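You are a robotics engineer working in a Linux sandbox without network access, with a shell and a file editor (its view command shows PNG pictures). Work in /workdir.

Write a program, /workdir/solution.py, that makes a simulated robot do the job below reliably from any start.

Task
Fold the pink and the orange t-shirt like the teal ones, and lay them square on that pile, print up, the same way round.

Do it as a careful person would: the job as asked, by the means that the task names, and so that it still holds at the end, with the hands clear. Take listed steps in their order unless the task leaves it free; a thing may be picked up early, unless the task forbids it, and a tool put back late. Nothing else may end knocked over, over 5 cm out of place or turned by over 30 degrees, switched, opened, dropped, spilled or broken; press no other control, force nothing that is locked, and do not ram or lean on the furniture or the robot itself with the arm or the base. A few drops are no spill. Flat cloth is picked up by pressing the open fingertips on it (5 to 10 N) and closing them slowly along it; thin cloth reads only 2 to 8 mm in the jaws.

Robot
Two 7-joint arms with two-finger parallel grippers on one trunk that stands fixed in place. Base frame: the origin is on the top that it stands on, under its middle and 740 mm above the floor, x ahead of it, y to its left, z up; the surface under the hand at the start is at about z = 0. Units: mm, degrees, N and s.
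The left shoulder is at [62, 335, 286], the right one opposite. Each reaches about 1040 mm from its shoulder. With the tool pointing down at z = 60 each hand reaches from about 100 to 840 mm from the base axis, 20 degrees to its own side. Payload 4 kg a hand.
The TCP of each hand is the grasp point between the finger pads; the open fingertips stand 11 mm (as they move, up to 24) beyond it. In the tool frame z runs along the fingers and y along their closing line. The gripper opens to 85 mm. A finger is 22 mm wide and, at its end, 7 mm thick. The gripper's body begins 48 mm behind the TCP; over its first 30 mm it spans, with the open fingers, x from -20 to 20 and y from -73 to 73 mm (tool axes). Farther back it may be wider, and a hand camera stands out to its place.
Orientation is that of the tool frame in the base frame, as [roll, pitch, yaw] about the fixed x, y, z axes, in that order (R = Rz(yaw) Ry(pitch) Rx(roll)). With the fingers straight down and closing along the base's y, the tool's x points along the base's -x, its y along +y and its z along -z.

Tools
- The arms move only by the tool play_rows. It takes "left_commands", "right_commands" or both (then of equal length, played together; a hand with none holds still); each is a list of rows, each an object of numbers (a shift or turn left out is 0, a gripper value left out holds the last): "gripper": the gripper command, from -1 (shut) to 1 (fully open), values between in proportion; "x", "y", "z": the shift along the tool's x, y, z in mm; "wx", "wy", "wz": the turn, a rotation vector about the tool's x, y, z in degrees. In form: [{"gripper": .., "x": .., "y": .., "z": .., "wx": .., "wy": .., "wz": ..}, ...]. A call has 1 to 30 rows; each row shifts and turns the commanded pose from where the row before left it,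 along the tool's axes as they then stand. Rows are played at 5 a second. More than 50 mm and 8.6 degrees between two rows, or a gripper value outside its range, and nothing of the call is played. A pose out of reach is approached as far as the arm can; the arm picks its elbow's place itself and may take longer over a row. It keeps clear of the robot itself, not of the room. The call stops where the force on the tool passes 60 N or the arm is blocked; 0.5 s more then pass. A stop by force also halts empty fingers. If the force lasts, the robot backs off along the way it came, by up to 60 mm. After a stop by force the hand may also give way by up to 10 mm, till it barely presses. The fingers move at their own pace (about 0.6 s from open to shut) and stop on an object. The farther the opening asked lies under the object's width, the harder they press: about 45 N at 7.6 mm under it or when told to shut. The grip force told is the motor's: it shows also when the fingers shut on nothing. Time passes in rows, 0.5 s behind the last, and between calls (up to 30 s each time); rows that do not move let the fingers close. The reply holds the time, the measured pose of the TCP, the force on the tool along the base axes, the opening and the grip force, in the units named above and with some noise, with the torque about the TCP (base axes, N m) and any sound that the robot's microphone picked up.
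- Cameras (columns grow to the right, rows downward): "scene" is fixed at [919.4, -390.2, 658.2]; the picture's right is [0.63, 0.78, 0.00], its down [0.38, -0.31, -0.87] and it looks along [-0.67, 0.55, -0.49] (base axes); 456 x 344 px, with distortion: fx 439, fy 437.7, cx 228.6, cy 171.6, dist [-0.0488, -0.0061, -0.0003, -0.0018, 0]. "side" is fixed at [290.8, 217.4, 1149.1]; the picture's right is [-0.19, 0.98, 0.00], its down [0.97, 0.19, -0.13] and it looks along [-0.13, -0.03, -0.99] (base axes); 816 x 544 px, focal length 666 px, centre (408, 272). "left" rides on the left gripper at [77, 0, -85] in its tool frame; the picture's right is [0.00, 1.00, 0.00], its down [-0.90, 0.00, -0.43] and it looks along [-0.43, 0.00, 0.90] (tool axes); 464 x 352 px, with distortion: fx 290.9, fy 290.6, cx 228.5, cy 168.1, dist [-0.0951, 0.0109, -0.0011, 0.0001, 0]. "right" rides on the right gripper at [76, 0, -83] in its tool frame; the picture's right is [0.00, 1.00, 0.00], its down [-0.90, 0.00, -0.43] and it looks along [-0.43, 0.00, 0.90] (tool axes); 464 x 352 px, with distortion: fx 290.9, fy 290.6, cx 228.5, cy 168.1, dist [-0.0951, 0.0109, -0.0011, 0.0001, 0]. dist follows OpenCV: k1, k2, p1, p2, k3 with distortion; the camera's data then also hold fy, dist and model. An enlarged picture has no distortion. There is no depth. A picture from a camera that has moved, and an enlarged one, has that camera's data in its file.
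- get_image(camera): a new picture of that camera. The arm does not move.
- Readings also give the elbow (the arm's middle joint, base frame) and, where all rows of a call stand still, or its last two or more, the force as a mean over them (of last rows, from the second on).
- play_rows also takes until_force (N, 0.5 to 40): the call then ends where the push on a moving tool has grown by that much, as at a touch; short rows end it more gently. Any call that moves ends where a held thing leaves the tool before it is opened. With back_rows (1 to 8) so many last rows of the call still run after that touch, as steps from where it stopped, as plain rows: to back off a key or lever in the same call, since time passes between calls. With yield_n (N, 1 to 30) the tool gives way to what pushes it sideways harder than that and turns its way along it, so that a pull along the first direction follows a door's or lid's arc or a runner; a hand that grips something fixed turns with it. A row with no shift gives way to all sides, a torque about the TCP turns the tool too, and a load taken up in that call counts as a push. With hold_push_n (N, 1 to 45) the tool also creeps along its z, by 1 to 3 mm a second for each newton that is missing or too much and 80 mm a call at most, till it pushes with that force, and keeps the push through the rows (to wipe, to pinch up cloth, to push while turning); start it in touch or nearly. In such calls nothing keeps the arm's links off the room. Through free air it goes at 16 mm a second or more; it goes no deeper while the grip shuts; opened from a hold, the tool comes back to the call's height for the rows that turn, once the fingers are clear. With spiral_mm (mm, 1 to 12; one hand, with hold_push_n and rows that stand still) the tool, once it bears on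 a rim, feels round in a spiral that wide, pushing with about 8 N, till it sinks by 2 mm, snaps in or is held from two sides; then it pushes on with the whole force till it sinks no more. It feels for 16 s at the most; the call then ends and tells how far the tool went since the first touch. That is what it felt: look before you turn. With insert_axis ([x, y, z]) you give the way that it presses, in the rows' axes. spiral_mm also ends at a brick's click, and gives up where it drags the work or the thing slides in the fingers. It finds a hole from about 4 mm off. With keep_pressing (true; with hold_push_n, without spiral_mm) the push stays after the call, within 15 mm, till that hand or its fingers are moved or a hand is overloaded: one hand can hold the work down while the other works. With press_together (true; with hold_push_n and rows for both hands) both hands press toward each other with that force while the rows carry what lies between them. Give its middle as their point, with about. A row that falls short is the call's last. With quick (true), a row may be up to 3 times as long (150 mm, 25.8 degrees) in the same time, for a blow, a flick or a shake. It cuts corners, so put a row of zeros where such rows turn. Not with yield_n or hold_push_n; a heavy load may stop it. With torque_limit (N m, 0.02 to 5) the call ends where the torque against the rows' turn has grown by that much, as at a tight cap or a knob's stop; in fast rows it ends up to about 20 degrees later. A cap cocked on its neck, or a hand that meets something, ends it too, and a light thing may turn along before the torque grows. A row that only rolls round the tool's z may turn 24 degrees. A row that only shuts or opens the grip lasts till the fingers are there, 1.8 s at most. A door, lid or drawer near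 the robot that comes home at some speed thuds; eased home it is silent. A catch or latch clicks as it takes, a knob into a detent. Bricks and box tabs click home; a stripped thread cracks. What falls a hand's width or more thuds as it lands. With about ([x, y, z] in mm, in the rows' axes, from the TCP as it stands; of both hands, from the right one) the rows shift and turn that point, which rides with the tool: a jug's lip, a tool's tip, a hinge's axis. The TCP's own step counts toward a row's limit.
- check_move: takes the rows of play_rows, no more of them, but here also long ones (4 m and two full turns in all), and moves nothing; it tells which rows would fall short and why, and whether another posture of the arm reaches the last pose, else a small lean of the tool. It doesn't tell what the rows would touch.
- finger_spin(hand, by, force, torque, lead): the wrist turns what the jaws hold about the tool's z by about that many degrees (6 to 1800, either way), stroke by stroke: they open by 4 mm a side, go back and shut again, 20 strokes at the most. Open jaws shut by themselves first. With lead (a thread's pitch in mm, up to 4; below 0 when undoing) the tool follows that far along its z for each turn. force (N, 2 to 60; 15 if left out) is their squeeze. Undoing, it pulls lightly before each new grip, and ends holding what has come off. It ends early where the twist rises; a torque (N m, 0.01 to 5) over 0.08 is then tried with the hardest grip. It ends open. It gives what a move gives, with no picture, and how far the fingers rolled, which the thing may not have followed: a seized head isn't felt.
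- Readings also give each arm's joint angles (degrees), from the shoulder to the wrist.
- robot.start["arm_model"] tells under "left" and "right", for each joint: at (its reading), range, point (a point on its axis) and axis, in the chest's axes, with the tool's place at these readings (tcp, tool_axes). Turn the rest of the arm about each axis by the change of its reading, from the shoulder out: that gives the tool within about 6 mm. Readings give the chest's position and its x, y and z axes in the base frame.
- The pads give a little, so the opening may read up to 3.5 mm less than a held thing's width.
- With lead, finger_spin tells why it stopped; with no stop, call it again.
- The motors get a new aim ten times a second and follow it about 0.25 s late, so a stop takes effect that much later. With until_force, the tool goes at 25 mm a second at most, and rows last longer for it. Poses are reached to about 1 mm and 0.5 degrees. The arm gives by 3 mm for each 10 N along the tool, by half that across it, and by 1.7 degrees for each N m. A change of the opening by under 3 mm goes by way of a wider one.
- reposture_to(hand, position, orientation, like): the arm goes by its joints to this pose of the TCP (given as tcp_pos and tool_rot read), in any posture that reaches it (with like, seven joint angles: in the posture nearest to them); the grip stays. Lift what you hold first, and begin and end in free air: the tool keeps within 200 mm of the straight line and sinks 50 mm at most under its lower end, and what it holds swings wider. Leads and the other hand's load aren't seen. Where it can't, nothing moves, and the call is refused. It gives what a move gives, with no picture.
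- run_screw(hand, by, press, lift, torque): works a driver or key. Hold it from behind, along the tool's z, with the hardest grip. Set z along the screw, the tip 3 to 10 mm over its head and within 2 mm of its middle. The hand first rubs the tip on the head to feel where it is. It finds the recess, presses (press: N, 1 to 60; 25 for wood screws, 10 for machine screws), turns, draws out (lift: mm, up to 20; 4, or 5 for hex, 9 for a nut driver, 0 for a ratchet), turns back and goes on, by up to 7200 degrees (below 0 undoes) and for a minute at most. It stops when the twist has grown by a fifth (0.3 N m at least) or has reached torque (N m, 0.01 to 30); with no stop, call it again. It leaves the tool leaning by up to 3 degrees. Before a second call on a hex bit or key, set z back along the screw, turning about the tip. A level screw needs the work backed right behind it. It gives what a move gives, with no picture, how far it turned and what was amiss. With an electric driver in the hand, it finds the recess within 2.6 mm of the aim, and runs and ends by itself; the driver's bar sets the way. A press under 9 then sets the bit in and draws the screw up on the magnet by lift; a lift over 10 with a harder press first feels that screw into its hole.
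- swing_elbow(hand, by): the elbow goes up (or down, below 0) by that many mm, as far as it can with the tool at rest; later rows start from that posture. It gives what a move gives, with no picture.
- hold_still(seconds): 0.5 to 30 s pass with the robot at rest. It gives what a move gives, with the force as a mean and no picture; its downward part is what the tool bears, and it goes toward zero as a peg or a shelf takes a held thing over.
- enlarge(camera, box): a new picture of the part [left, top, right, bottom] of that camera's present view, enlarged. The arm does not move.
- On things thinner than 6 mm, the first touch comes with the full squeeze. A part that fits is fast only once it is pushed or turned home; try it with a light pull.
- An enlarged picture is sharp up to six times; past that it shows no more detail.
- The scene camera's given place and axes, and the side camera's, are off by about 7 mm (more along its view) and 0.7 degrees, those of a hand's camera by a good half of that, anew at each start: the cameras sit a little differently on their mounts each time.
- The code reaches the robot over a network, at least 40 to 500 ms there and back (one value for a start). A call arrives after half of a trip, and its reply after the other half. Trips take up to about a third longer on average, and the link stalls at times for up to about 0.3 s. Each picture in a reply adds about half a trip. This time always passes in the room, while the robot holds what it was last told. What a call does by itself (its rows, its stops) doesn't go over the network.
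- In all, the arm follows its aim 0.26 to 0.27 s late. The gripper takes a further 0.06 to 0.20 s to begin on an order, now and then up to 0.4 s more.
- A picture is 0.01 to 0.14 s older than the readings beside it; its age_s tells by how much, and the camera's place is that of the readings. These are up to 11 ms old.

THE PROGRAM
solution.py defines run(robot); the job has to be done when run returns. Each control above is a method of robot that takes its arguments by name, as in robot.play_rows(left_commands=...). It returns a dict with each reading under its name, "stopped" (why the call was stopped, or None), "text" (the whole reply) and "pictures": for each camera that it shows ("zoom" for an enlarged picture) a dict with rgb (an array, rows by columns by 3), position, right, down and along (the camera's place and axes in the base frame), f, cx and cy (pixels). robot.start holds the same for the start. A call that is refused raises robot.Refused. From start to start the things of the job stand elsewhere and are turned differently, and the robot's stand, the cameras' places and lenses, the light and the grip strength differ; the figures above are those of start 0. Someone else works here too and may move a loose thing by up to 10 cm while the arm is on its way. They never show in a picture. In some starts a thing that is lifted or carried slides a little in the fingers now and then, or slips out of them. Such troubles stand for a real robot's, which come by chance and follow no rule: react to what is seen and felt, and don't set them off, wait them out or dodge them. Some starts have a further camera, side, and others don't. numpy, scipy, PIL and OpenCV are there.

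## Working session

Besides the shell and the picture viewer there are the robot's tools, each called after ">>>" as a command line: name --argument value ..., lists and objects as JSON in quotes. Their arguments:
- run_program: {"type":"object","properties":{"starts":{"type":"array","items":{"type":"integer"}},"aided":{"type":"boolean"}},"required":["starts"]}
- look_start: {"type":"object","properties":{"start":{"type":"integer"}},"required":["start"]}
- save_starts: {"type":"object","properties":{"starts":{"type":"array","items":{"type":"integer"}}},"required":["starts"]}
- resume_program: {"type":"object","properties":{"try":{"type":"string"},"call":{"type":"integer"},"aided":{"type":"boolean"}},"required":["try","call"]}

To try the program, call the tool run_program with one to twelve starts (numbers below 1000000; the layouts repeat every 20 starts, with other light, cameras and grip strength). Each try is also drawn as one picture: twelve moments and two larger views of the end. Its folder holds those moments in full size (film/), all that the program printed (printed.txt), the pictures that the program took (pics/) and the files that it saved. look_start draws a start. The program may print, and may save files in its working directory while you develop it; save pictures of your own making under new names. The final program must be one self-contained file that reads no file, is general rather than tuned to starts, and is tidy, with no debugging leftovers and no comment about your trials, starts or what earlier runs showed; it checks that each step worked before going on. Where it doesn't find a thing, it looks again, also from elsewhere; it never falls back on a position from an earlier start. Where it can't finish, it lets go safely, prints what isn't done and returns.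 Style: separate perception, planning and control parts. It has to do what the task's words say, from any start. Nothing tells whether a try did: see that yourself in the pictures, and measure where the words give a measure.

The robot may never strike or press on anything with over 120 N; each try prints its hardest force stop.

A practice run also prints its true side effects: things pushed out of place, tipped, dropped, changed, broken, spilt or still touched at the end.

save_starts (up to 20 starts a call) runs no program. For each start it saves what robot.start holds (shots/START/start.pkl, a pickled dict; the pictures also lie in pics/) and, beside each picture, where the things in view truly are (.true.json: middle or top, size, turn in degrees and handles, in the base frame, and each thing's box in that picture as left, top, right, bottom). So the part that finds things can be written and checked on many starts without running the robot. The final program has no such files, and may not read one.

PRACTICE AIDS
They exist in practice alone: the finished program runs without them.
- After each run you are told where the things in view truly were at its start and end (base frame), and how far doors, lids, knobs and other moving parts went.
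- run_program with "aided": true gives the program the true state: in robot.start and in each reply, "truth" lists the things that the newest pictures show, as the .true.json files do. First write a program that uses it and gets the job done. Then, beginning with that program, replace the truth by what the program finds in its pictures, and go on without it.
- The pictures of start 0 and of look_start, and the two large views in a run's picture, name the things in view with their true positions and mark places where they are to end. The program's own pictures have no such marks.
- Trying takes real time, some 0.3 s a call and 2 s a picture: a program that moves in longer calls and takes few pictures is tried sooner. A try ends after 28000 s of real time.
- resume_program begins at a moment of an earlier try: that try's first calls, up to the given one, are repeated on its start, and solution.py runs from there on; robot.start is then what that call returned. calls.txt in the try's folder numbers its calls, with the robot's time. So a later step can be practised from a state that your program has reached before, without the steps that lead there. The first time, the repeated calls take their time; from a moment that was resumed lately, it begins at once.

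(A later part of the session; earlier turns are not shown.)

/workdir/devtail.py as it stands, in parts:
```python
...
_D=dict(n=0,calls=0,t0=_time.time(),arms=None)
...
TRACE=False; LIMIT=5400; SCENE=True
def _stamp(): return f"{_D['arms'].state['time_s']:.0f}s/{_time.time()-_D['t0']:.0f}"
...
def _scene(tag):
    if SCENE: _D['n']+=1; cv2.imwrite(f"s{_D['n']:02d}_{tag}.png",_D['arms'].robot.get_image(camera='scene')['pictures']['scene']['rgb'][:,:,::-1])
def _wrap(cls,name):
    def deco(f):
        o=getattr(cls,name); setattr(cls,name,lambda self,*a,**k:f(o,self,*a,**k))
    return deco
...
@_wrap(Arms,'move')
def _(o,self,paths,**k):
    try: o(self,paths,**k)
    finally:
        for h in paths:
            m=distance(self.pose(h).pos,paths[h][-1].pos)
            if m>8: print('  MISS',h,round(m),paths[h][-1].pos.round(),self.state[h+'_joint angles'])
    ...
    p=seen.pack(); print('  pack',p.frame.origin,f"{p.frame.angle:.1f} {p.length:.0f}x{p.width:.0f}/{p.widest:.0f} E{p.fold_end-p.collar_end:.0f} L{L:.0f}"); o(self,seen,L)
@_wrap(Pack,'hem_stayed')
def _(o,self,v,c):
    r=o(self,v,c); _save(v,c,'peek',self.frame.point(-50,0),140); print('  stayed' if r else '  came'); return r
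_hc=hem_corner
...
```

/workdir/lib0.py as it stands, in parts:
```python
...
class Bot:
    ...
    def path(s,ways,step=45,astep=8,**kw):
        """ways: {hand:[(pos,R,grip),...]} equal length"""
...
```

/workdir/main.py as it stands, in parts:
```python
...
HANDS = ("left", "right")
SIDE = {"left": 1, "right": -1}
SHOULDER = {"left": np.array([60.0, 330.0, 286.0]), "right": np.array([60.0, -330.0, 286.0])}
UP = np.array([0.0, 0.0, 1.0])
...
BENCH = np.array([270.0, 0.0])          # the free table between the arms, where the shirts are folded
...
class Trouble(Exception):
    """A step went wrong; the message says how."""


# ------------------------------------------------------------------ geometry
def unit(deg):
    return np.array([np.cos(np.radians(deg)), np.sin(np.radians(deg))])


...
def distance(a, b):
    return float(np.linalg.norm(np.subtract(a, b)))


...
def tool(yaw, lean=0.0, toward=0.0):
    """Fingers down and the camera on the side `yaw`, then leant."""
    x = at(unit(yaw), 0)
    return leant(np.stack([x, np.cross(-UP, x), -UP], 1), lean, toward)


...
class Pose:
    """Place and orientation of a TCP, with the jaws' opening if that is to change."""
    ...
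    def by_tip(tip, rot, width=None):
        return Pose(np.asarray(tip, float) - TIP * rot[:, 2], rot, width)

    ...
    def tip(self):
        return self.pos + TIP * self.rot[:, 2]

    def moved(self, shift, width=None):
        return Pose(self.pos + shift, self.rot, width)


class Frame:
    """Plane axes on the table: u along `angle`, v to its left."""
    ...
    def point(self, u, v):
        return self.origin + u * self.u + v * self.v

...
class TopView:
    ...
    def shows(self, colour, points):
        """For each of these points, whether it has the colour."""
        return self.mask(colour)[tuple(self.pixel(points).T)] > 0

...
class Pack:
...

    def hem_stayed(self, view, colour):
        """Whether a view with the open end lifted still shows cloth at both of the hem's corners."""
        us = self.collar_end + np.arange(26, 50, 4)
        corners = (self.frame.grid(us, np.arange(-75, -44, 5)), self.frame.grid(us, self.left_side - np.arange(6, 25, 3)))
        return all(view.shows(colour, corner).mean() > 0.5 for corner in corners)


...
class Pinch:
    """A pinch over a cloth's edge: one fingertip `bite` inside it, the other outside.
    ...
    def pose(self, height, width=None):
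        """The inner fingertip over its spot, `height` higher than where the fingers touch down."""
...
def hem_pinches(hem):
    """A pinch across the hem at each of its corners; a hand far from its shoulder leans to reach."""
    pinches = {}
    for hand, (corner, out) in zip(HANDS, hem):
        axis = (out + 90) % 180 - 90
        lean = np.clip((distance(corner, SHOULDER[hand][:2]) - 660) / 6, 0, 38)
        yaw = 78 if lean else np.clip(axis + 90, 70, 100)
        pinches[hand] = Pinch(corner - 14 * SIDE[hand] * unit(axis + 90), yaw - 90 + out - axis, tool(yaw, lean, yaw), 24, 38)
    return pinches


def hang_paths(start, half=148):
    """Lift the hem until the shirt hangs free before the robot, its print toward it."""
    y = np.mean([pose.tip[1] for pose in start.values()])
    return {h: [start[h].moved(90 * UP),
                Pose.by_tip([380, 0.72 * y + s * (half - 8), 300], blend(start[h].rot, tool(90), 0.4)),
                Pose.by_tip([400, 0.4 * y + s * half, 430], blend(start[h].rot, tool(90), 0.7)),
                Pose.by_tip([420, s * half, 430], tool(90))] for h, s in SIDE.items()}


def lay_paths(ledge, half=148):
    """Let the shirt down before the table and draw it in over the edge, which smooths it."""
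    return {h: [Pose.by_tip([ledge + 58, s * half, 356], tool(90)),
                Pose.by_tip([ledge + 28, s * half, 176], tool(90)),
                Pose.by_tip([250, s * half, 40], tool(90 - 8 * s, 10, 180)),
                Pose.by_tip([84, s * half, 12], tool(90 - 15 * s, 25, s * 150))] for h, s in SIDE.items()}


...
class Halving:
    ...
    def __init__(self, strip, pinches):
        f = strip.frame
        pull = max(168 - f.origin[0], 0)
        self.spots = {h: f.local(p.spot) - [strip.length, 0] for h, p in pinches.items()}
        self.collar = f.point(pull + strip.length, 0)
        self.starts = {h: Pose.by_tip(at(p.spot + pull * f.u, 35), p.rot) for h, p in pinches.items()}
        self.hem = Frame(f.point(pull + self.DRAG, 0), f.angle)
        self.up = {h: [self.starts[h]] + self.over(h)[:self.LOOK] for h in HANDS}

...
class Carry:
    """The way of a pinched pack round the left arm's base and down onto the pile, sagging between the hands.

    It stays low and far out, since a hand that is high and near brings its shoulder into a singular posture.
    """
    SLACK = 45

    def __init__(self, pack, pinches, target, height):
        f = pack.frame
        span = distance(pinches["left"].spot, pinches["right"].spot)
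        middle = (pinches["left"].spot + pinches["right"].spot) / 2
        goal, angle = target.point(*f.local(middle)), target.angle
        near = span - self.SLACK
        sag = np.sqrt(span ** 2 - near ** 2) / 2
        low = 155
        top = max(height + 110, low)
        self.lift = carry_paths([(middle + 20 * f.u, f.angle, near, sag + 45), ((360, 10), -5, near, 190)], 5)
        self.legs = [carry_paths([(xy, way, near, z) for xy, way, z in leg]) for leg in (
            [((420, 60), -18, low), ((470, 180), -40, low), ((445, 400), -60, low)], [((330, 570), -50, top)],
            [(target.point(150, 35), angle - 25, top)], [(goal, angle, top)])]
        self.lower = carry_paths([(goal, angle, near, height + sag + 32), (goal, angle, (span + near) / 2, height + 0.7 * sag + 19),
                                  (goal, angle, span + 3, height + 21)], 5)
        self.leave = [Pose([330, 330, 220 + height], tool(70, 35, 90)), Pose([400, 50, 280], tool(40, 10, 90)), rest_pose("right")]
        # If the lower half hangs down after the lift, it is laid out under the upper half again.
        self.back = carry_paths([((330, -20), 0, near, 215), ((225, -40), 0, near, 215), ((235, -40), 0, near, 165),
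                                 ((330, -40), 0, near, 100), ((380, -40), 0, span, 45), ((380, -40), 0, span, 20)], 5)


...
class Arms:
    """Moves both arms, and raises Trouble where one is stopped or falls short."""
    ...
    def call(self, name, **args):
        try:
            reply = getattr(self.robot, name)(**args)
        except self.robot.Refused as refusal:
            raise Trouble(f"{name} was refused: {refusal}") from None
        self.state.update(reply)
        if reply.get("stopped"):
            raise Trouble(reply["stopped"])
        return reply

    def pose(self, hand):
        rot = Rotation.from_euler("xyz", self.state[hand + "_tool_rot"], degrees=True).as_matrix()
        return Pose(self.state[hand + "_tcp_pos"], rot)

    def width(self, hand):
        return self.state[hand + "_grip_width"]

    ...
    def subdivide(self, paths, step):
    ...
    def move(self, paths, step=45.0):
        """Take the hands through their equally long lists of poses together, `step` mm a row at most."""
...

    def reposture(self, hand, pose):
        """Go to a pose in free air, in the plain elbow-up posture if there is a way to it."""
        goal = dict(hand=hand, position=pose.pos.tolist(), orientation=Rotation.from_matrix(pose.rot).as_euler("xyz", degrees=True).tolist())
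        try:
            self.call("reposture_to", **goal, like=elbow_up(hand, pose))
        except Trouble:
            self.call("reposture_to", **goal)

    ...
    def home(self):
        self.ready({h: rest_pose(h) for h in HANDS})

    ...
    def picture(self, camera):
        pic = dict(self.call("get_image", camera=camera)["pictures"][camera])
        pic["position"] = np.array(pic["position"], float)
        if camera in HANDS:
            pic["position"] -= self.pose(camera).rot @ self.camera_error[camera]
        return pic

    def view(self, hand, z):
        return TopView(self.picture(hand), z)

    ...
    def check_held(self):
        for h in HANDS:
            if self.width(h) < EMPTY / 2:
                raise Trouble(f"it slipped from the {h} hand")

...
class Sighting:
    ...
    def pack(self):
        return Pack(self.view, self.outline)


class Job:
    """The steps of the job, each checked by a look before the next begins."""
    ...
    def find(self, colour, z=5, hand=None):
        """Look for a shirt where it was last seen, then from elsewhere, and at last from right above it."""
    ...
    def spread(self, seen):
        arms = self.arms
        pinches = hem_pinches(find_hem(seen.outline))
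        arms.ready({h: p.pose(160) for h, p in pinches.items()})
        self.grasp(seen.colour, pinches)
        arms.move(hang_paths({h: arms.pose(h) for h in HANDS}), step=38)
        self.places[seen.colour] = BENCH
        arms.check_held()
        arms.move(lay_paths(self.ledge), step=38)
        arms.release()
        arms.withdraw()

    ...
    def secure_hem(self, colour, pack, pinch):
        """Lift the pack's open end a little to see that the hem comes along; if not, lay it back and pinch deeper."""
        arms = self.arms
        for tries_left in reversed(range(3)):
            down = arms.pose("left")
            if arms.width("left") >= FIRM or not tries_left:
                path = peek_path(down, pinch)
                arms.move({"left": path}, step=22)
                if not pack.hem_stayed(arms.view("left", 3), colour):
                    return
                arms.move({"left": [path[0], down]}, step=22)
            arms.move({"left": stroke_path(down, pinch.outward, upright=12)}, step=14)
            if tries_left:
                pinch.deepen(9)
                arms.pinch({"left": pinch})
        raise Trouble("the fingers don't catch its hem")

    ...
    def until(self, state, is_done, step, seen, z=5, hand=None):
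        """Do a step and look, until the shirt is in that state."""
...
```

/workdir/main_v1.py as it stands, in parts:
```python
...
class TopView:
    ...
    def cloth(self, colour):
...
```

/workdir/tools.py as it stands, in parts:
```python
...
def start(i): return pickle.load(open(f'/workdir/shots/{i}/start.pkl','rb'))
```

View /workdir/v/m.png

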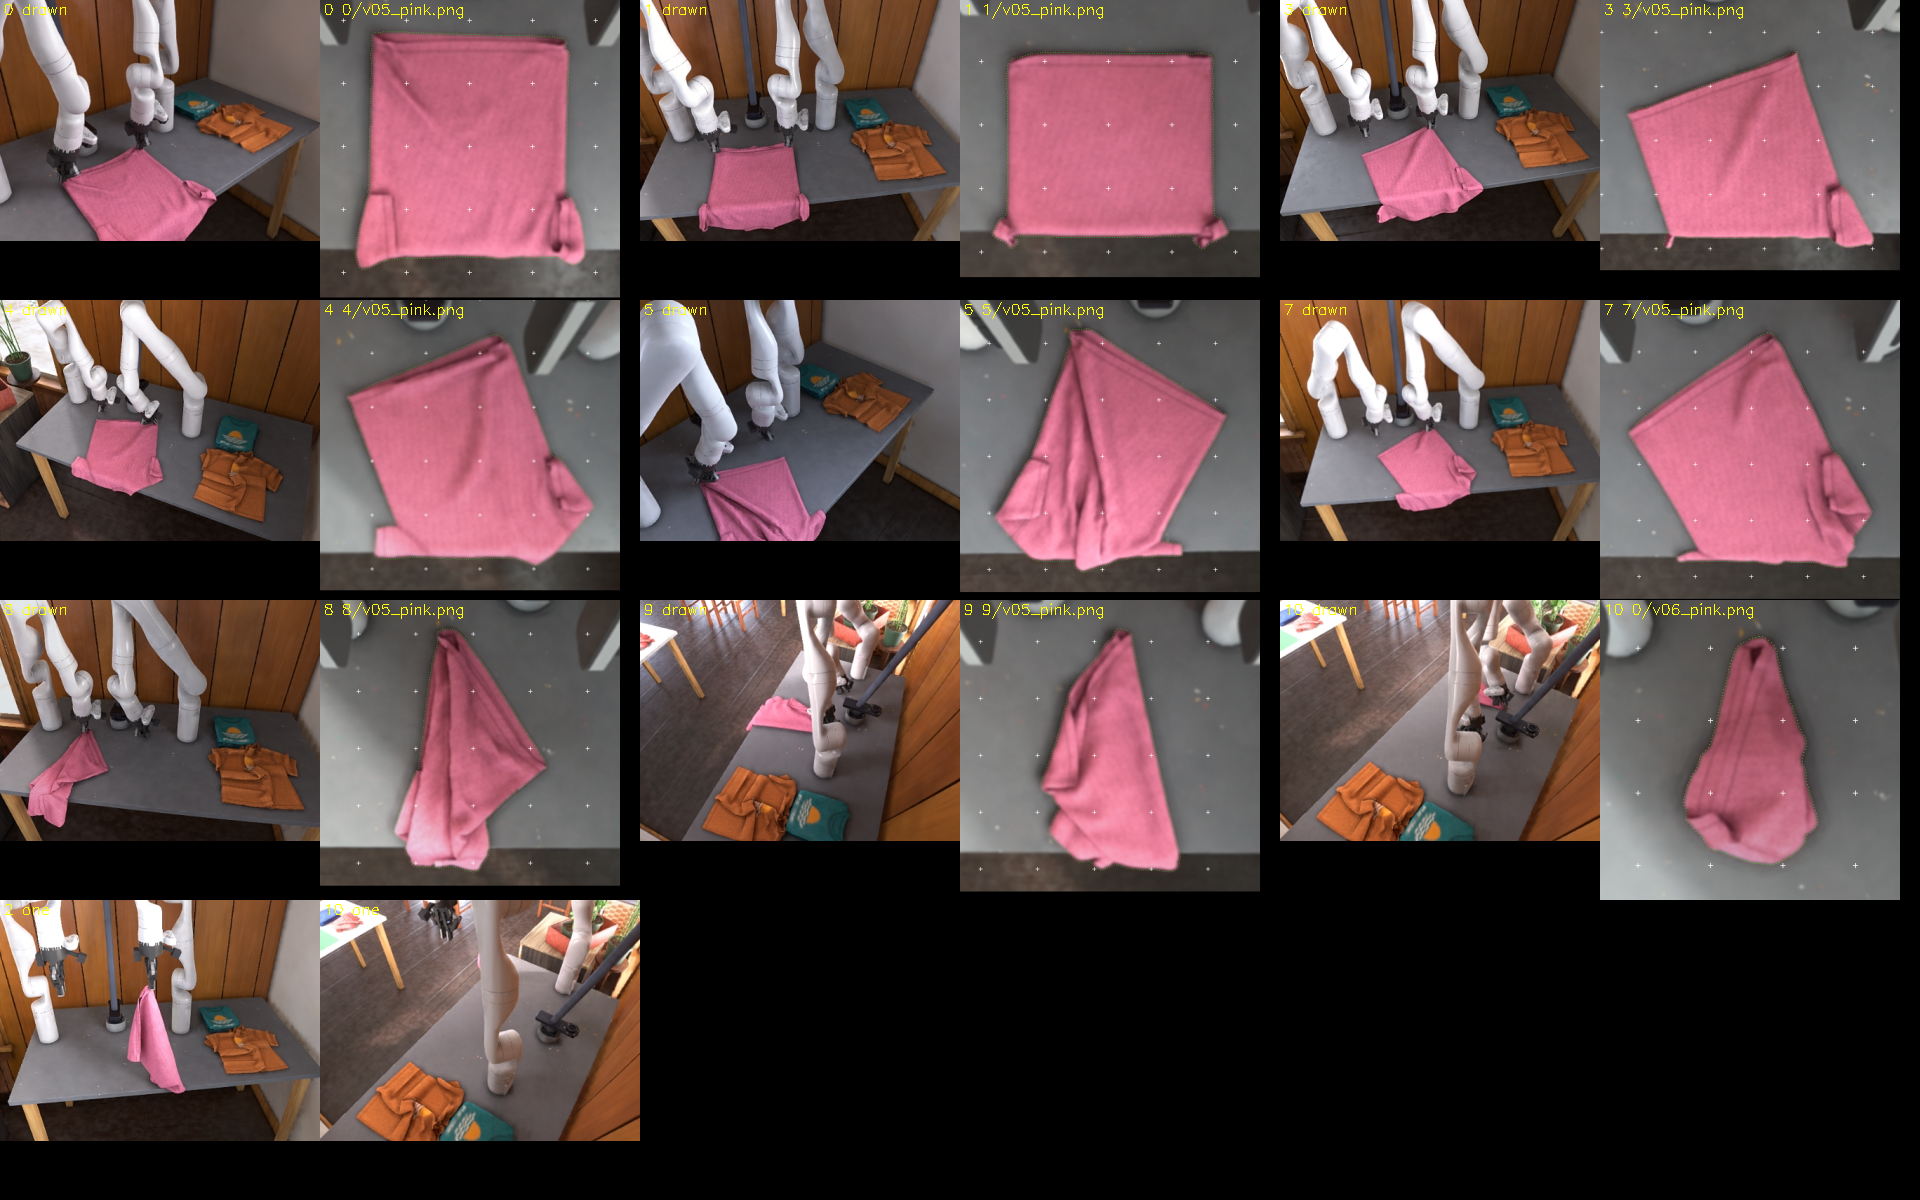

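```bash
cd /workdir && ls shots | tr '\n' ' '; python - <<'E'
import pickle,glob,numpy as np
for i in range(20):
    try: s=pickle.load(open(f'shots/{i}/start.pkl','rb'))
    except Exception as e: print(i,'none'); continue
    m=s['arm_model']
    if i==0: print({k:type(v) for k,v in m.items()}); print(m['left'])
    j=m['left']['joints'] if 'joints' in m['left'] else None
    print(i,s['chest position'],[np.round(m[h]['joints'][1]['point']).tolist() for h in('left','right')] if j else '')
E
cat kin.py | head -60; grep -h MISS runs/02[01]_start*/log.txt | head -30; grep -l MISS runs/02[01]_start*/log.txt
```

```text
0 1 10 11 12 13 14 15 16 17 18 19 2 20 21 22 23 24 25 26 27 28 29 3 30 31 32 33 34 35 36 37 38 39 4 5 6 7 8 9 {'left': <class 'dict'>, 'right': <class 'dict'>}
{'at': [27.37, 22.35, 51.79, 85.44, -17.63, 80.71, -154.84], 'range': [[-175.0, 175.0], [-126.0, 126.0], [-175.0, 175.0], [2.0, 145.0], [-175.0, 175.0], [-117.0, 117.0], [-175.0, 175.0]], 'point': [[60.0, 330.0, -128.3], [62.5, 334.8, 0.0], [136.4, 303.7, 194.6], [209.8, 261.2, 387.3], [398.3, 343.0, 351.8], [493.0, 387.3, 334.8], [493.1, 387.2, 167.3]], 'axis': [[0.0, 0.0, -1.0], [0.4597, 0.888, 0.0], [0.3377, -0.1748, 0.9249], [-0.3609, 0.8834, 0.2988], [0.8934, 0.4195, -0.161], [-0.425, 0.9052, -0.0001], [0.0004, 0.0001, -1.0]], 'slides': [False, False, False, False, False, False, False], 'tcp': [493.2, 387.2, 25.3], 'tool_axes': [[-1.0, 0.0001, -0.0004], [0.0001, 1.0, 0.0001], [0.0004, 0.0001, -1.0]]}
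0 [-0.1, -0.0, 286.0] 
1 [0.2, 0.1, 285.7] 
2 [0.1, 0.1, 285.8] 
3 [-0.2, 0.0, 285.7] 
4 [-0.1, 0.1, 285.7] 
5 [0.2, -0.0, 285.8] 
6 [0.1, 0.0, 285.9] 
7 [-0.1, 0.0, 285.8] 
8 [0.2, 0.0, 285.7] 
9 [0.1, 0.2, 285.9] 
10 [-0.1, 0.0, 285.8] 
11 [-0.1, -0.1, 285.9] 
12 [0.1, 0.1, 285.6] 
13 [-0.0, -0.0, 285.9] 
14 [-0.0, -0.1, 285.9] 
15 [-0.1, -0.0, 285.8] 
16 [0.1, -0.1, 285.9] 
17 [0.0, 0.2, 285.7] 
18 [-0.0, -0.1, 285.8] 
19 [0.1, 0.0, 285.8] 
import numpy as np
from scipy.spatial.transform import Rotation as Rot
from scipy.optimize import least_squares
from tools import start
from lib0 import down
S=start(0); CH=np.array(S['chest position'])
def fk(h,q):
    m=S['arm_model'][h]; R=np.eye(3); t=np.zeros(3); pts=[]
    for i in range(7):
        p=np.array(m['point'][i]); a=np.array(m['axis'][i]); a=a/np.linalg.norm(a)
        pts.append(R@p+t+CH)
        Q=Rot.from_rotvec(a*np.radians(q[i]-m['at'][i])).as_matrix()
        t=R@(p-Q@p)+t; R=R@Q
    return R@np.array(m['tcp'])+t+CH, R@np.array(m['tool_axes']).T, pts
def ik(h,p,R,q3=0):
    sg=-1 if h=='left' else 1
    w=np.array(p)-310*R[:,2]; b=np.array([60,330*-sg,286]); d=w-b
    head=np.degrees(np.arctan2(d[1],d[0])); yaw=np.degrees(np.arctan2(R[1,0],R[0,0]))
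    q0=np.array([sg*head,25,0,110,0,45,sg*((yaw-head+180)%360-180)])
    def f(q):
        P,Q,pts=fk(h,q); e=pts[3]-b; n=np.cross(d,[0,0,1]); n/=np.linalg.norm(n)
        return np.r_[P-p,200*Rot.from_matrix(Q.T@R).as_rotvec(),0.02*(e@n)]
    rg=np.array(S['arm_model'][h]['range'])
    r=least_squares(f,np.clip(q0,rg[:,0]+1,rg[:,1]-1),bounds=(rg[:,0],rg[:,1]))
    return r.x,np.linalg.norm(r.fun[:6])
def caps(h,q):
    P,R,p=fk(h,q)
    return [(p[0]*[1,1,0],p[1],47),(p[1],p[3],47),(p[3],p[4],45),(p[4],p[5],48),(p[5],P-100*R[:,2],43),
            (P-75*R[:,2]-50*R[:,1],P-75*R[:,2]+50*R[:,1],22),(P-75*R[:,2],P,18),(P-85*R[:,2]+77*R[:,0],P-160*R[:,2]+55*R[:,0],28)]
def segd(a,b,c,d):
    t=np.linspace(0,1,25)[:,None]; A=a+(b-a)*t; C=c+(d-c)*t
    return np.linalg.norm(A[:,None]-C[None],axis=2).min()
POLE=[(np.array([-5,-15,0.]),np.array([-5,-15,800.]),20),(np.array([-60,0,55.]),np.array([30,0,55.]),33)]
def clear(A,B): return min(segd(a,b,c,d)-r-s for a,b,r in A for c,d,s in B)
def chk(tag,**t):
    C={}; o=tag
    for h,(p,R) in t.items():
        q,e=ik(h,np.array(p,float),R); C[h]=caps(h,q)
        o+=f" | {h[0]} err{e:.0f} q{np.round(q).astype(int).tolist()} pole{clear(C[h],POLE):.0f} own{clear(C[h][:1],C[h][4:]):.0f}"
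    if len(C)==2: o+=f" | gap {clear(C['left'],C['right']):.0f}"
    print(o)
  MISS right 8 [ 420. -148.  454.] [7.9, 15.8, -28.6, 64.3, 7.7, 102.1, 56.0]
  MISS right 11 [103. 531.  71.] [77.6, 72.4, 2.3, 38.6, -48.3, 44.2, 32.8]
  MISS right 9 [131. 534. 174.] [75.9, 68.4, 5.0, 31.1, -43.7, 54.6, 24.1]
  MISS right 11 [ 470. -330.  260.] [37.8, 21.6, 52.0, 95.4, -17.6, 71.6, 18.1]
  MISS left 9 [470. 330. 260.] [-14.7, 18.1, -20.6, 94.1, 6.7, 69.1, -7.2]
  MISS left 45 [295.   7. 106.] [14.5, 27.0, -34.3, 120.0, 2.5, 35.3, -9.8]
  MISS right 120 [176.  19. 108.] [85.8, 23.9, 3.5, 129.7, 49.5, 43.0, -159.6]
  MISS left 44 [295.   5. 106.] [12.4, 27.6, -36.2, 119.9, 1.8, 35.0, -7.0]
  MISS right 120 [177.  17. 108.] [101.0, 25.0, 22.5, 130.8, 42.4, 37.5, -153.1]
  MISS left 42 [294.   3. 106.] [15.1, 27.3, -34.2, 119.0, 2.3, 35.6, -8.0]
  MISS right 127 [176.  19. 108.] [102.9, 26.2, 24.9, 128.9, 38.2, 40.4, -148.7]
  MISS left 47 [294.   4. 106.] [14.1, 26.2, -34.5, 120.9, 1.3, 34.1, -12.0]
  MISS right 126 [176.  18. 108.] [99.0, 23.2, 21.4, 132.4, 46.4, 35.4, -151.2]
  MISS left 37 [-40. 545. 252.] [29.2, -0.3, 157.4, 120.2, -12.9, 71.0, 54.7]
  MISS right 30 [ 71. 534. 246.] [79.3, 62.4, 3.2, 29.2, -33.8, 56.0, 9.8]
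  MISS left 100 [ -5. 601. 262.] [12.1, -13.8, 97.5, 115.2, 1.4, 73.2, 46.8]
  MISS right 108 [ 75. 537. 257.] [96.0, 47.8, 24.2, 65.4, -24.6, 22.7, -37.8]
  MISS left 135 [ 92. 578. 123.] [12.8, -14.2, 98.0, 115.7, 1.7, 72.6, 46.4]
  MISS right 128 [171. 489. 116.] [95.8, 48.2, 23.7, 66.0, -24.8, 21.5, -37.5]
  MISS left 78 [ 84. 587. 351.] [9.6, -15.4, 92.9, 113.3, 2.8, 75.7, 44.1]
  MISS right 84 [163. 457. 324.] [95.9, 47.8, 23.6, 66.5, -24.7, 21.4, -37.4]
  MISS right 941 [ 470. -330.  260.] [76.8, 68.5, 1.7, 25.2, -36.9, 57.9, 19.0]
  MISS right 937 [ 470. -330.  260.] [75.7, 68.9, -0.4, 22.8, -35.1, 60.1, 18.1]
  MISS right 887 [ 470. -330.  260.] [63.7, 64.7, -17.9, 42.9, -40.0, 54.4, 27.5]
runs/020_start64/log.txt
runs/020_start67/log.txt
runs/020_start71/log.txt
runs/021_start80/log.txt
runs/021_start83/log.txt
runs/021_start85/log.txt
runs/021_start87/log.txt
runs/021_start92/log.txt
```

```bash
cd /workdir && python - <<'E'
import pickle,glob,numpy as np
for i in range(0,40):
    s=pickle.load(open(f'shots/{i}/start.pkl','rb'))
    m=s['arm_model']
    print(i,[m[h]['point'][0] for h in('left','right')],end=' ; ')
E
echo; grep -H MISS runs/021_start{83,85,87,92}/log.txt runs/020_start{67,71}/log.txt | cut -c1-150 | head -20; for s in 020_start60 020_start72 021_start80 021_start92; do grep -A3 "corner" runs/$s/log.txt | grep play | cut -c1-200; done; ls runs/024_start112
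```

```text
0 [[60.0, 330.0, -128.3], [60.0, -330.0, -128.3]] ; 1 [[60.0, 330.0, -128.3], [60.0, -330.0, -128.3]] ; 2 [[60.0, 330.0, -128.3], [60.0, -330.0, -128.3]] ; 3 [[60.0, 330.0, -128.3], [60.0, -330.0, -128.3]] ; 4 [[60.0, 330.0, -128.3], [60.0, -330.0, -128.3]] ; 5 [[60.0, 330.0, -128.3], [60.0, -330.0, -128.3]] ; 6 [[60.0, 330.0, -128.3], [60.0, -330.0, -128.3]] ; 7 [[60.0, 330.0, -128.3], [60.0, -330.0, -128.3]] ; 8 [[60.0, 330.0, -128.3], [60.0, -330.0, -128.3]] ; 9 [[60.0, 330.0, -128.3], [60.0, -330.0, -128.3]] ; 10 [[60.0, 330.0, -128.3], [60.0, -330.0, -128.3]] ; 11 [[60.0, 330.0, -128.3], [60.0, -330.0, -128.3]] ; 12 [[60.0, 330.0, -128.3], [60.0, -330.0, -128.3]] ; 13 [[60.0, 330.0, -128.3], [60.0, -330.0, -128.3]] ; 14 [[60.0, 330.0, -128.3], [60.0, -330.0, -128.3]] ; 15 [[60.0, 330.0, -128.3], [60.0, -330.0, -128.3]] ; 16 [[60.0, 330.0, -128.3], [60.0, -330.0, -128.3]] ; 17 [[60.0, 330.0, -128.3], [60.0, -330.0, -128.3]] ; 18 [[60.0, 330.0, -128.3], [60.0, -330.0, -128.3]] ; 19 [[60.0, 330.0, -128.3], [60.0, -330.0, -128.3]] ; 20 [[60.0, 330.0, -128.3], [60.0, -330.0, -128.3]] ; 21 [[60.0, 330.0, -128.3], [60.0, -330.0, -128.3]] ; 22 [[60.0, 330.0, -128.3], [60.0, -330.0, -128.3]] ; 23 [[60.0, 330.0, -128.3], [60.0, -330.0, -128.3]] ; 24 [[60.0, 330.0, -128.3], [60.0, -330.0, -128.3]] ; 25 [[60.0, 330.0, -128.3], [60.0, -330.0, -128.3]] ; 26 [[60.0, 330.0, -128.3], [60.0, -330.0, -128.3]] ; 27 [[60.0, 330.0, -128.3], [60.0, -330.0, -128.3]] ; 28 [[60.0, 330.0, -128.3], [60.0, -330.0, -128.3]] ; 29 [[60.0, 330.0, -128.3], [60.0, -330.0, -128.3]] ; 30 [[60.0, 330.0, -128.3], [60.0, -330.0, -128.3]] ; 31 [[60.0, 330.0, -128.3], [60.0, -330.0, -128.3]] ; 32 [[60.0, 330.0, -128.3], [60.0, -330.0, -128.3]] ; 33 [[60.0, 330.0, -128.3], [60.0, -330.0, -128.3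]] ; 34 [[60.0, 330.0, -128.3], [60.0, -330.0, -128.3]] ; 35 [[60.0, 330.0, -128.3], [60.0, -330.0, -128.3]] ; 36 [[60.0, 330.0, -128.3], [60.0, -330.0, -128.3]] ; 37 [[60.0, 330.0, -128.3], [60.0, -330.0, -128.3]] ; 38 [[60.0, 330.0, -128.3], [60.0, -330.0, -128.3]] ; 39 [[60.0, 330.0, -128.3], [60.0, -330.0, -128.3]] ; 
runs/021_start83/log.txt:  MISS left 100 [ -5. 601. 262.] [12.1, -13.8, 97.5, 115.2, 1.4, 73.2, 46.8]
runs/021_start83/log.txt:  MISS right 108 [ 75. 537. 257.] [96.0, 47.8, 24.2, 65.4, -24.6, 22.7, -37.8]
runs/021_start83/log.txt:  MISS left 135 [ 92. 578. 123.] [12.8, -14.2, 98.0, 115.7, 1.7, 72.6, 46.4]
runs/021_start83/log.txt:  MISS right 128 [171. 489. 116.] [95.8, 48.2, 23.7, 66.0, -24.8, 21.5, -37.5]
runs/021_start83/log.txt:  MISS left 78 [ 84. 587. 351.] [9.6, -15.4, 92.9, 113.3, 2.8, 75.7, 44.1]
runs/021_start83/log.txt:  MISS right 84 [163. 457. 324.] [95.9, 47.8, 23.6, 66.5, -24.7, 21.4, -37.4]
runs/021_start85/log.txt:  MISS right 941 [ 470. -330.  260.] [76.8, 68.5, 1.7, 25.2, -36.9, 57.9, 19.0]
runs/021_start87/log.txt:  MISS right 937 [ 470. -330.  260.] [75.7, 68.9, -0.4, 22.8, -35.1, 60.1, 18.1]
runs/021_start92/log.txt:  MISS right 887 [ 470. -330.  260.] [63.7, 64.7, -17.9, 42.9, -40.0, 54.4, 27.5]
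runs/020_start67/log.txt:  MISS right 11 [ 470. -330.  260.] [37.8, 21.6, 52.0, 95.4, -17.6, 71.6, 18.1]
runs/020_start71/log.txt:  MISS left 9 [470. 330. 260.] [-14.7, 18.1, -20.6, 94.1, 6.7, 69.1, -7.2]
runs/020_start71/log.txt:  MISS left 45 [295.   7. 106.] [14.5, 27.0, -34.3, 120.0, 2.5, 35.3, -9.8]
runs/020_start71/log.txt:  MISS right 120 [176.  19. 108.] [85.8, 23.9, 3.5, 129.7, 49.5, 43.0, -159.6]
runs/020_start71/log.txt:  MISS left 44 [295.   5. 106.] [12.4, 27.6, -36.2, 119.9, 1.8, 35.0, -7.0]
runs/020_start71/log.txt:  MISS right 120 [177.  17. 108.] [101.0, 25.0, 22.5, 130.8, 42.4, 37.5, -153.1]
runs/020_start71/log.txt:  MISS left 42 [294.   3. 106.] [15.1, 27.3, -34.2, 119.0, 2.3, 35.6, -8.0]
runs/020_start71/log.txt:  MISS right 127 [176.  19. 108.] [102.9, 26.2, 24.9, 128.9, 38.2, 40.4, -148.7]
runs/020_start71/log.txt:  MISS left 47 [294.   4. 106.] [14.1, 26.2, -34.5, 120.9, 1.3, 34.1, -12.0]
runs/020_start71/log.txt:  MISS right 126 [176.  18. 108.] [99.0, 23.2, 21.4, 132.4, 46.4, 35.4, -151.2]
      87 play  |l [470, 331, 260] e[182, 338, 690] q[-2, 17, -2, 96, 0, 68, 0] |r [237, -87, 454] e[35, -384, 705] q[61, -8, -10, 90, 18, 91, -70]
      237 play  |l [216, 59, 46] e[140, 150, 655] q[68, 28, 8, 138, -14, 9, -131] |r [210, -72, 45] e[141, -153, 660] q[68, 27, 7, 140, -14, 6, -132]
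      241 play  |l [195, 59, 138] e[71, 242, 697] q[87, 12, 25, 133, -5, 30, -142] |r [192, -72, 138] e[66, -258, 698] q[88, 10, 26, 136, -5, 29, -143]
      244 play  |l [469, 332, 259] e[181, 364, 683] q[-14, 18, -18, 96, 6, 68, -6] |r [472, -330, 264] e[179, -368, 686] q[-14, 18, -19, 95, 6, 69, -6]
      360 play  |l [236, 605, 454] e[48, 303, 708] q[-76, -4, 0, 87, -19, 92, 74] |r [470, -330, 260] e[187, -243, 677] q[37, 21, 51, 97, -17, 70, 18]
      510 play  |l [220, 73, 48] e[144, 160, 660] q[65, 27, 7, 139, -16, 7, -125] |r [219, -64, 46] e[140, -147, 657] q[68, 28, 9, 138, -15, 8, -133]
      514 play  |l [202, 74, 138] e[71, 257, 699] q[85, 10, 25, 135, -6, 29, -137] |r [200, -63, 139] e[69, -246, 696] q[87, 11, 26, 133, -5, 30, -144]
      518 play  |l [474, 328, 260] e[182, 356, 687] q[-10, 18, -13, 95, 4, 68, -4] |r [472, -330, 261] e[183, -373, 685] q[-17, 18, -22, 95, 8, 68, -7]
      92 play  |l [470, 330, 260] e[180, 342, 689] q[-3, 16, -3, 96, 1, 68, -1] |r [237, -192, 454] e[-30, -450, 678] q[51, -21, -5, 99, 14, 91, -55]
      254 play  |l [204, 79, 46] e[133, 154, 662] q[69, 27, 8, 142, -13, 5, -137] |r [228, -68, 47] e[154, -162, 662] q[63, 28, 6, 138, -17, 7, -121]
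      258 play  |l [184, 77, 138] e[62, 261, 702] q[93, 9, 29, 137, -3, 29, -150] |r [208, -70, 140] e[76, -253, 698] q[83, 10, 25, 134, -6, 30, -134]
      261 play  |l [470, 328, 262] e[181, 364, 688] q[-14, 18, -18, 95, 6, 68, -6] |r [472, -329, 259] e[183, -360, 686] q[-12, 18, -16, 95, 5, 68, -5]
      384 play  |l [236, 554, 453] e[32, 258, 698] q[-71, -11, 1, 92, -19, 92, 70] |r [465, -330, 260] e[181, -258, 680] q[35, 19, 47, 98, -15, 69, 16]
      540 play  |l [211, 80, 44] e[142, 151, 660] q[67, 27, 7, 141, -13, 5, -134] |r [217, -74, 46] e[142, -157, 656] q[66, 27, 7, 140, -13, 6, -129]
      543 play  |l [191, 78, 137] e[70, 263, 702] q[88, 9, 26, 136, -4, 29, -146] |r [199, -73, 139] e[73, -258, 700] q[86, 10, 25, 135, -4, 29, -140]
      547 play  |l [471, 329, 264] e[183, 365, 685] q[-14, 18, -19, 95, 6, 68, -6] |r [470, -331, 258] e[180, -356, 686] q[-10, 17, -13, 96, 4, 67, -4]
calls.txt
film.png
printed.txt
solution.py
```

```bash
cd /workdir && grep -c stayed runs/02[01]*/log.txt | grep -v ':0'; python - <<'E'
s=open('main.py').read()
def rep(a,b):
    global s
    assert s.count(a)==1,(s.count(a),a)
    s=s.replace(a,b)
rep('''    """A step went wrong; the message says how."""
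''','''    """A step went wrong; the message says how."""


class Slip(Trouble):
    """The cloth left a hand on the way."""
''')
rep('''    def hem_stayed(self, view, colour):
        """Whether a view with the open end lifted still shows cloth at both of the hem's corners."""
''','''    def corners_down(self, view, colour):
        """At how many of the hem's two corners a view with the open end lifted still shows cloth."""
''')
rep("return all(view.shows(colour, corner).mean() > 0.5 for corner in corners)","return sum(view.shows(colour, corner).mean() > 0.5 for corner in corners)")
rep('''                if not pack.hem_stayed(arms.view("left", 3), colour):
''','''                if pack.corners_down(arms.view("left", 3), colour) <= (0 if tries_left else 1):
''')
rep('''    """A pinch across the hem at each of its corners; a hand far from its shoulder leans to reach."""
    pinches = {}
    for hand, (corner, out) in zip(HANDS, hem):
        axis = (out + 90) % 180 - 90
        lean = np.clip((distance(corner, SHOULDER[hand][:2]) - 660) / 6, 0, 38)
        yaw = 78 if lean else np.clip(axis + 90, 70, 100)
        pinches[hand] = Pinch(corner - 14 * SIDE[hand] * unit(axis + 90), yaw - 90 + out - axis, tool(yaw, lean, yaw), 24, 38)
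''','''    """A pinch across the hem at each of its corners; a hand far from its shoulder, or very near it, leans to reach."""
    pinches = {}
    for (hand, s), (corner, out) in zip(SIDE.items(), hem):
        axis, reach = (out + 90) % 180 - 90, distance(corner, SHOULDER[hand][:2])
        far, near = np.clip((reach - 660) / 6, 0, 38), np.clip((270 - reach) / 6, 0, 13)
        yaw = 78 if far else np.clip(axis + 90 + s * near, 70, 100)
        pinches[hand] = Pinch(corner - 14 * s * unit(axis + 90), yaw - 90 + out - axis, tool(yaw, far + s * near, yaw), 24, 38)
''')
rep("pull = max(168 - f.origin[0], 0)","pull = max(178 - f.origin[0], 0)")
rep('''    SLACK = 45

    def __init__(self, pack, pinches, target, height):
        f = pack.frame
''','''    SLACK = 45
    LAG, LAG_ANGLE = 6, 3.5     # the cloth trails behind the hands, so they go and turn that much farther

    def __init__(self, pack, pinches, place, height):
        f, target = pack.frame, Frame(place.point(-self.LAG, 0), place.angle + self.LAG_ANGLE)
''')
rep('''            raise Trouble(reply["stopped"])
''','''            raise (Slip if "left the tool" in reply["stopped"] else Trouble)(reply["stopped"])
''')
rep('''    def reposture(self, hand, pose):
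        """Go to a pose in free air, in the plain elbow-up posture if there is a way to it."""
        goal = dict(hand=hand, position=pose.pos.tolist(), orientation=Rotation.from_matrix(pose.rot).as_euler("xyz", degrees=True).tolist())
''','''    def haul(self, paths, step):
        """Move both hands; if one loses the cloth the other takes it on, so that it is neither dropped nor left hanging."""
        while any(paths.values()):
            paths = self.subdivide(paths, step)
            try:
                self.move(paths, step)
                return
            except Slip:
                print("A hand lost the cloth; the other goes on.")
                reached = np.argmin([distance(pose.pos, self.pose("left").pos) for pose in paths["left"]])
                paths = {h: path[reached + 1:] for h, path in paths.items()}

    def reposture(self, hand, pose):
        """Go to a pose in free air, in the plain elbow-up posture if there is a way to it."""
        angles = Rotation.from_matrix(pose.rot).as_euler("xyz", degrees=True)
        goal = dict(hand=hand, position=pose.pos.tolist(), orientation=angles.tolist())
''')
rep('''                raise Trouble(f"it slipped from the {h} hand")''','''                raise Slip(f"it slipped from the {h} hand")''')
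rep('''    return {h: [start[h].moved(90 * UP),
                Pose.by_tip([380,''','''    return {h: [Pose.by_tip([380,''')
rep('''        arms.move(hang_paths({h: arms.pose(h) for h in HANDS}), step=38)
        self.places[seen.colour] = BENCH
        arms.check_held()
        arms.move(lay_paths(self.ledge), step=38)
''','''        arms.move({h: [arms.pose(h).moved(90 * UP)] for h in HANDS}, step=38)
        arms.check_held()
        arms.haul(hang_paths({h: arms.pose(h) for h in HANDS}), step=38)
        self.places[seen.colour] = BENCH
        arms.haul(lay_paths(self.ledge), step=38)
''')
open('main.py','w').write(s)
d=open('devtail.py').read()
d=d.replace("@_wrap(Pack,'hem_stayed')","@_wrap(Pack,'corners_down')").replace("print('  stayed' if r else '  came')","print(f'  stayed {r}' if r else '  came')")
open('devtail.py','w').write(d)
E
cat > t_near.py <<'E'
import numpy as np, main as M, kin
A=np.array
cases={'flat55':[(A([55,161.]),180),(A([55,-161.]),180)],'flat122':[(A([122,155.]),180),(A([110,-155.]),180)],'flat187':[(A([187,162.]),180),(A([190,-160.]),180)],
'k4':[(A([62,140.]),200),(A([180,-148.]),200)],'k5':[(A([215,128.]),150),(A([58,-148.]),145)],'k8':[(A([318,35.]),135),(A([70,-135.]),135)],'k9':[(A([62,140.]),225),(A([330,0.]),235)],
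'off':[(A([55,230.]),180),(A([55,-90.]),180)],'off2':[(A([55,90.]),180),(A([55,-230.]),180)]}
for n,h in cases.items():
    P=M.hem_pinches(h)
    for z in (0,80,160): kin.chk(f'{n} {z}',**{k:(p.pose(z).pos,p.pose(z).rot) for k,p in P.items()})
L=M.lay_paths(469); kin.chk('layend',**{h:(L[h][-1].pos,L[h][-1].rot) for h in L})
E
python t_near.py
```

```text
flat55 0 | l err0 q[85, 33, -2, 142, -2, 18, 175] pole51 own58 | r err0 q[88, 32, 2, 142, -10, 18, 1] pole21 own119 | gap 54
flat55 80 | l err0 q[86, 16, -1, 138, -2, 39, 175] pole51 own58 | r err0 q[89, 16, 4, 138, -5, 39, -5] pole34 own119 | gap 54
flat55 160 | l err0 q[93, 4, 7, 130, -2, 59, 175] pole51 own57 | r err0 q[97, 4, 12, 130, -3, 59, -6] pole34 own118 | gap 54
flat122 0 | l err0 q[74, 33, 2, 139, 2, 21, -174] pole76 own75 | r err0 q[76, 33, 2, 140, -1, 21, 4] pole61 own133 | gap 42
flat122 80 | l err0 q[75, 18, 3, 135, 1, 40, -173] pole99 own74 | r err0 q[77, 17, 3, 135, 0, 40, 4] pole79 own133 | gap 42
flat122 160 | l err0 q[80, 6, 8, 127, 1, 59, -173] pole100 own74 | r err0 q[82, 6, 8, 128, 0, 59, 3] pole80 own133 | gap 42
flat187 0 | l err0 q[60, 32, 2, 138, 8, 19, -166] pole120 own99 | r err0 q[60, 32, 2, 138, 8, 18, 15] pole121 own155 | gap 90
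flat187 80 | l err0 q[62, 17, 3, 134, 4, 38, -162] pole155 own98 | r err0 q[61, 17, 3, 134, 4, 37, 19] pole146 own155 | gap 91
flat187 160 | l err0 q[66, 6, 8, 127, 3, 56, -160] pole163 own98 | r err0 q[65, 6, 8, 127, 3, 56, 21] pole146 own155 | gap 91
k4 0 | l err0 q[83, 33, -2, 138, 0, 22, 175] pole45 own78 | r err0 q[67, 32, 2, 140, 14, 16, 21] pole86 own144 | gap 68
k4 80 | l err0 q[82, 18, -3, 134, 0, 41, 175] pole46 own78 | r err0 q[68, 17, 3, 135, 7, 35, 29] pole121 own144 | gap 68
k4 160 | l err0 q[78, 7, -7, 127, 0, 60, 175] pole46 own78 | r err0 q[74, 5, 9, 128, 5, 54, 32] pole121 own144 | gap 68
k5 0 | l err0 q[59, 32, 2, 139, 5, 11, -131] pole135 own155 | r err0 q[83, 33, 2, 141, -11, 20, -1] pole34 own129 | gap 106
k5 80 | l err0 q[60, 17, 3, 134, 2, 31, -128] pole168 own155 | r err0 q[85, 17, 3, 136, -5, 40, -7] pole47 own129 | gap 106
k5 160 | l err0 q[65, 5, 9, 127, 2, 49, -127] pole173 own154 | r err0 q[90, 5, 9, 129, -4, 59, -9] pole47 own128 | gap 106
k8 0 | l err0 q[52, 38, 2, 116, -3, 26, -118] pole188 own286 | r err0 q[81, 33, 2, 139, -9, 21, -1] pole41 own141 | gap 116
k8 80 | l err0 q[52, 28, 2, 113, -2, 39, -119] pole204 own286 | r err0 q[82, 18, 3, 135, -4, 40, -5] pole49 own140 | gap 116
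k8 160 | l err0 q[53, 20, 3, 106, -1, 53, -119] pole204 own286 | r err0 q[86, 6, 8, 127, -3, 59, -7] pole48 own140 | gap 116
k9 0 | l err0 q[82, 33, -2, 139, 1, 21, 175] pole52 own74 | r err0 q[53, 40, 2, 110, -2, 30, 50] pole179 own325 | gap 128
k9 80 | l err0 q[79, 18, -5, 134, 1, 40, 175] pole52 own75 | r err0 q[54, 31, 2, 107, -2, 42, 50] pole178 own325 | gap 132
k9 160 | l err0 q[72, 7, -13, 127, 1, 59, 175] pole52 own76 | r err0 q[54, 24, 3, 101, -1, 56, 49] pole179 own325 | gap 126
off 0 | l err25 q[40, 68, -77, 145, 66, 63, 87] pole71 own16 | r err0 q[91, 32, 2, 137, -5, 16, 1] pole1 own174 | gap 51
off 80 | l err8 q[33, 27, -69, 145, 29, 43, 133] pole97 own-0 | r err0 q[92, 18, 3, 133, -2, 35, -2] pole8 own174 | gap 82
off 160 | l err0 q[88, -6, 2, 139, -1, 59, 175] pole109 own-10 | r err0 q[96, 6, 7, 126, -1, 53, -3] pole7 own174 | gap 95
off2 0 | l err0 q[88, 32, -1, 137, 1, 16, 175] pole23 own112 | r err26 q[39, 69, -78, 145, 66, 64, -95] pole52 own68 | gap 52
off2 80 | l err0 q[87, 18, -2, 133, 1, 35, 175] pole25 own112 | r err9 q[31, 27, -70, 145, 29, 43, -49] pole74 own59 | gap 82
off2 160 | l err0 q[84, 7, -6, 125, 0, 53, 175] pole24 own112 | r err0 q[78, -5, -6, 139, -2, 59, -5] pole86 own51 | gap 97
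layend | l err0 q[61, 36, 2, 136, -25, 33, -110] pole96 own82 | r err0 q[61, 36, 2, 136, -25, 33, 70] pole40 own125 | gap 59
```

```bash
cd /workdir && python - <<'E'
s=open('main.py').read()
a='''        far, near = np.clip((reach - 660) / 6, 0, 38), np.clip((270 - reach) / 6, 0, 13)
        yaw = 78 if far else np.clip(axis + 90 + s * near, 70, 100)
        pinches[hand] = Pinch(corner - 14 * s * unit(axis + 90), yaw - 90 + out - axis, tool(yaw, far + s * near, yaw), 24, 38)
'''
b='''        lean = np.clip((reach - 660) / 6, 0, 38) + s * np.clip((270 - reach) / 6, 0, 13)
        yaw = 78 if lean else np.clip(axis + 90, 70, 100)
        pinches[hand] = Pinch(corner - 14 * s * unit(axis + 90), yaw - 90 + out - axis, tool(yaw, lean, yaw), 24, 38)
'''
assert a in s; open('main.py','w').write(s.replace(a,b))
E
python t_near.py | grep -v " 80 "
cat > slip.py <<'E'
LIMIT=1500; TRACE=False; SCENE=True
# leg, hand that opens, row at which it opens
VAR={0:dict(CASE=(1,None,99),TRACE=True),1:dict(CASE=(1,'left',19)),3:dict(CASE=(1,'right',17),TRACE=True),5:dict(CASE=(1,'left',15)),
7:dict(CASE=(1,'right',12)),8:dict(CASE=(1,'left',11)),9:dict(CASE=(1,'right',8)),10:dict(CASE=(1,'left',6)),2:dict(CASE=(0,'right',5)),
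4:dict(CASE=(0,'left',9)),6:dict(CASE=(0,'right',4),COLOUR='orange'),12:dict(CASE=(0,'right',15),COLOUR='orange')}
COLOUR='pink'
def _F(a): return ' '.join(f"{h[0]}{np.round(a.state[h+'_force'],1).tolist()} w{a.width(h)} x{a.pose(h).tip[0]:.0f}" for h in HANDS)
def ENTRY(robot):
    job=Job(robot); arms=job.arms; _D['arms']=arms
    if 'CASE' not in globals():
        print('hang',_F(arms)); _scene('hang')
        try: arms.move(lay_paths(469.),step=38)
        except Trouble: pass
        print(arms.state['text']); _scene('end')
        for h in HANDS: cv2.imwrite(f'end_{h}.png',arms.picture(h)['rgb'][:,:,::-1])
        return
    job.model=type('P',(),dict(length=219,width=179,widest=186)); job.places=dict(pink=np.array([270,-180.]),orange=np.array([270,580.]))
    arms.home(); seen=job.find(COLOUR); job.ledge=469.
    leg,hand,k=CASE; haul=Arms.haul; move=Arms.move; n=[0]
    def hauling(self,paths,step):
        def broken(self,paths,step):
            Arms.move=move
            for p in paths[hand][k-1:]: p.width=20
            move(self,{h:paths[h][:k+2] for h in paths},step=step); raise Slip('rehearsed')
        if n[0]==leg and hand: Arms.move=broken
        n[0]+=1; haul(self,paths,step); _scene('haul'); print(_stamp(),'hauled',_F(self))
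    Arms.haul=hauling
    job.spread(seen); seen=job.find(COLOUR)
    if not hand: job.spread(seen); seen=job.find(COLOUR)
    job.until('spread flat',job.is_flat,job.spread,seen)
E
sed -i 's/^def _(o,self,paths,\*\*k):/def _(o,self,paths,*a,**k):/; s/    try: o(self,paths,\*\*k)/    try: o(self,paths,*a,**k)/' devtail.py
cat main.py devtail.py slip.py > solution.py && python -c "import ast;ast.parse(open('solution.py').read())"
```

```text
flat55 0 | l err0 q[95, 33, 2, 142, 3, 19, -174] pole33 own59 | r err0 q[88, 32, 2, 142, -9, 18, 1] pole20 own119 | gap 55
flat55 160 | l err0 q[103, 4, 11, 130, 2, 59, -171] pole34 own58 | r err0 q[97, 4, 12, 130, -3, 59, -6] pole33 own118 | gap 55
flat122 0 | l err0 q[80, 33, 2, 140, 12, 20, -168] pole75 own85 | r err0 q[76, 33, 2, 140, -1, 21, 5] pole59 own133 | gap 41
flat122 160 | l err0 q[86, 5, 8, 128, 5, 58, -159] pole75 own83 | r err0 q[82, 6, 8, 128, 0, 59, 4] pole78 own133 | gap 41
flat187 0 | l err0 q[65, 32, 2, 140, 18, 16, -159] pole129 own116 | r err0 q[60, 32, 2, 138, 7, 18, 14] pole121 own155 | gap 91
flat187 160 | l err0 q[71, 5, 9, 128, 7, 55, -145] pole146 own114 | r err0 q[65, 6, 8, 127, 3, 56, 19] pole145 own155 | gap 92
k4 0 | l err0 q[92, 33, 2, 138, 4, 21, -172] pole24 own81 | r err0 q[63, 32, 2, 138, 4, 18, 13] pole104 own156 | gap 98
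k4 160 | l err0 q[97, 7, 7, 127, 2, 59, -169] pole24 own80 | r err0 q[69, 6, 8, 127, 2, 56, 16] pole127 own155 | gap 98
k5 0 | l err0 q[58, 32, 2, 139, 3, 12, -138] pole130 own146 | r err0 q[86, 33, 2, 140, -7, 20, 1] pole21 own130 | gap 110
k5 160 | l err0 q[64, 5, 8, 127, 1, 50, -135] pole174 own145 | r err0 q[92, 5, 9, 129, -2, 59, -4] pole37 own129 | gap 110
k8 0 | l err0 q[52, 38, 2, 116, -3, 26, -118] pole188 own286 | r err0 q[83, 33, 2, 138, -5, 21, 2] pole28 own142 | gap 125
k8 160 | l err0 q[53, 20, 3, 106, -1, 53, -119] pole204 own286 | r err0 q[88, 6, 7, 127, -2, 59, -2] pole45 own141 | gap 123
k9 0 | l err0 q[91, 33, 2, 139, 5, 21, -172] pole29 own78 | r err0 q[53, 40, 2, 110, -2, 30, 50] pole179 own325 | gap 137
k9 160 | l err0 q[96, 6, 8, 127, 3, 59, -168] pole30 own77 | r err0 q[54, 24, 3, 101, -1, 56, 49] pole179 own325 | gap 137
off 0 | l err29 q[94, 34, 0, 145, 3, 21, -175] pole47 own20 | r err0 q[90, 32, 2, 137, -8, 16, -3] pole5 own173 | gap 45
off 160 | l err0 q[87, -5, -7, 139, 1, 59, -172] pole97 own-9 | r err0 q[95, 6, 7, 126, -2, 53, -9] pole5 own173 | gap 96
off2 0 | l err0 q[93, 32, 2, 137, -1, 16, -168] pole17 own114 | r err25 q[39, 69, -78, 145, 66, 64, -95] pole50 own68 | gap 52
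off2 160 | l err0 q[97, 7, 7, 125, 0, 53, -168] pole18 own114 | r err0 q[78, -5, -6, 139, -2, 59, -5] pole85 own51 | gap 96
layend | l err0 q[61, 36, 2, 136, -25, 33, -110] pole96 own82 | r err0 q[61, 36, 2, 136, -25, 33, 70] pole40 own125 | gap 59
```

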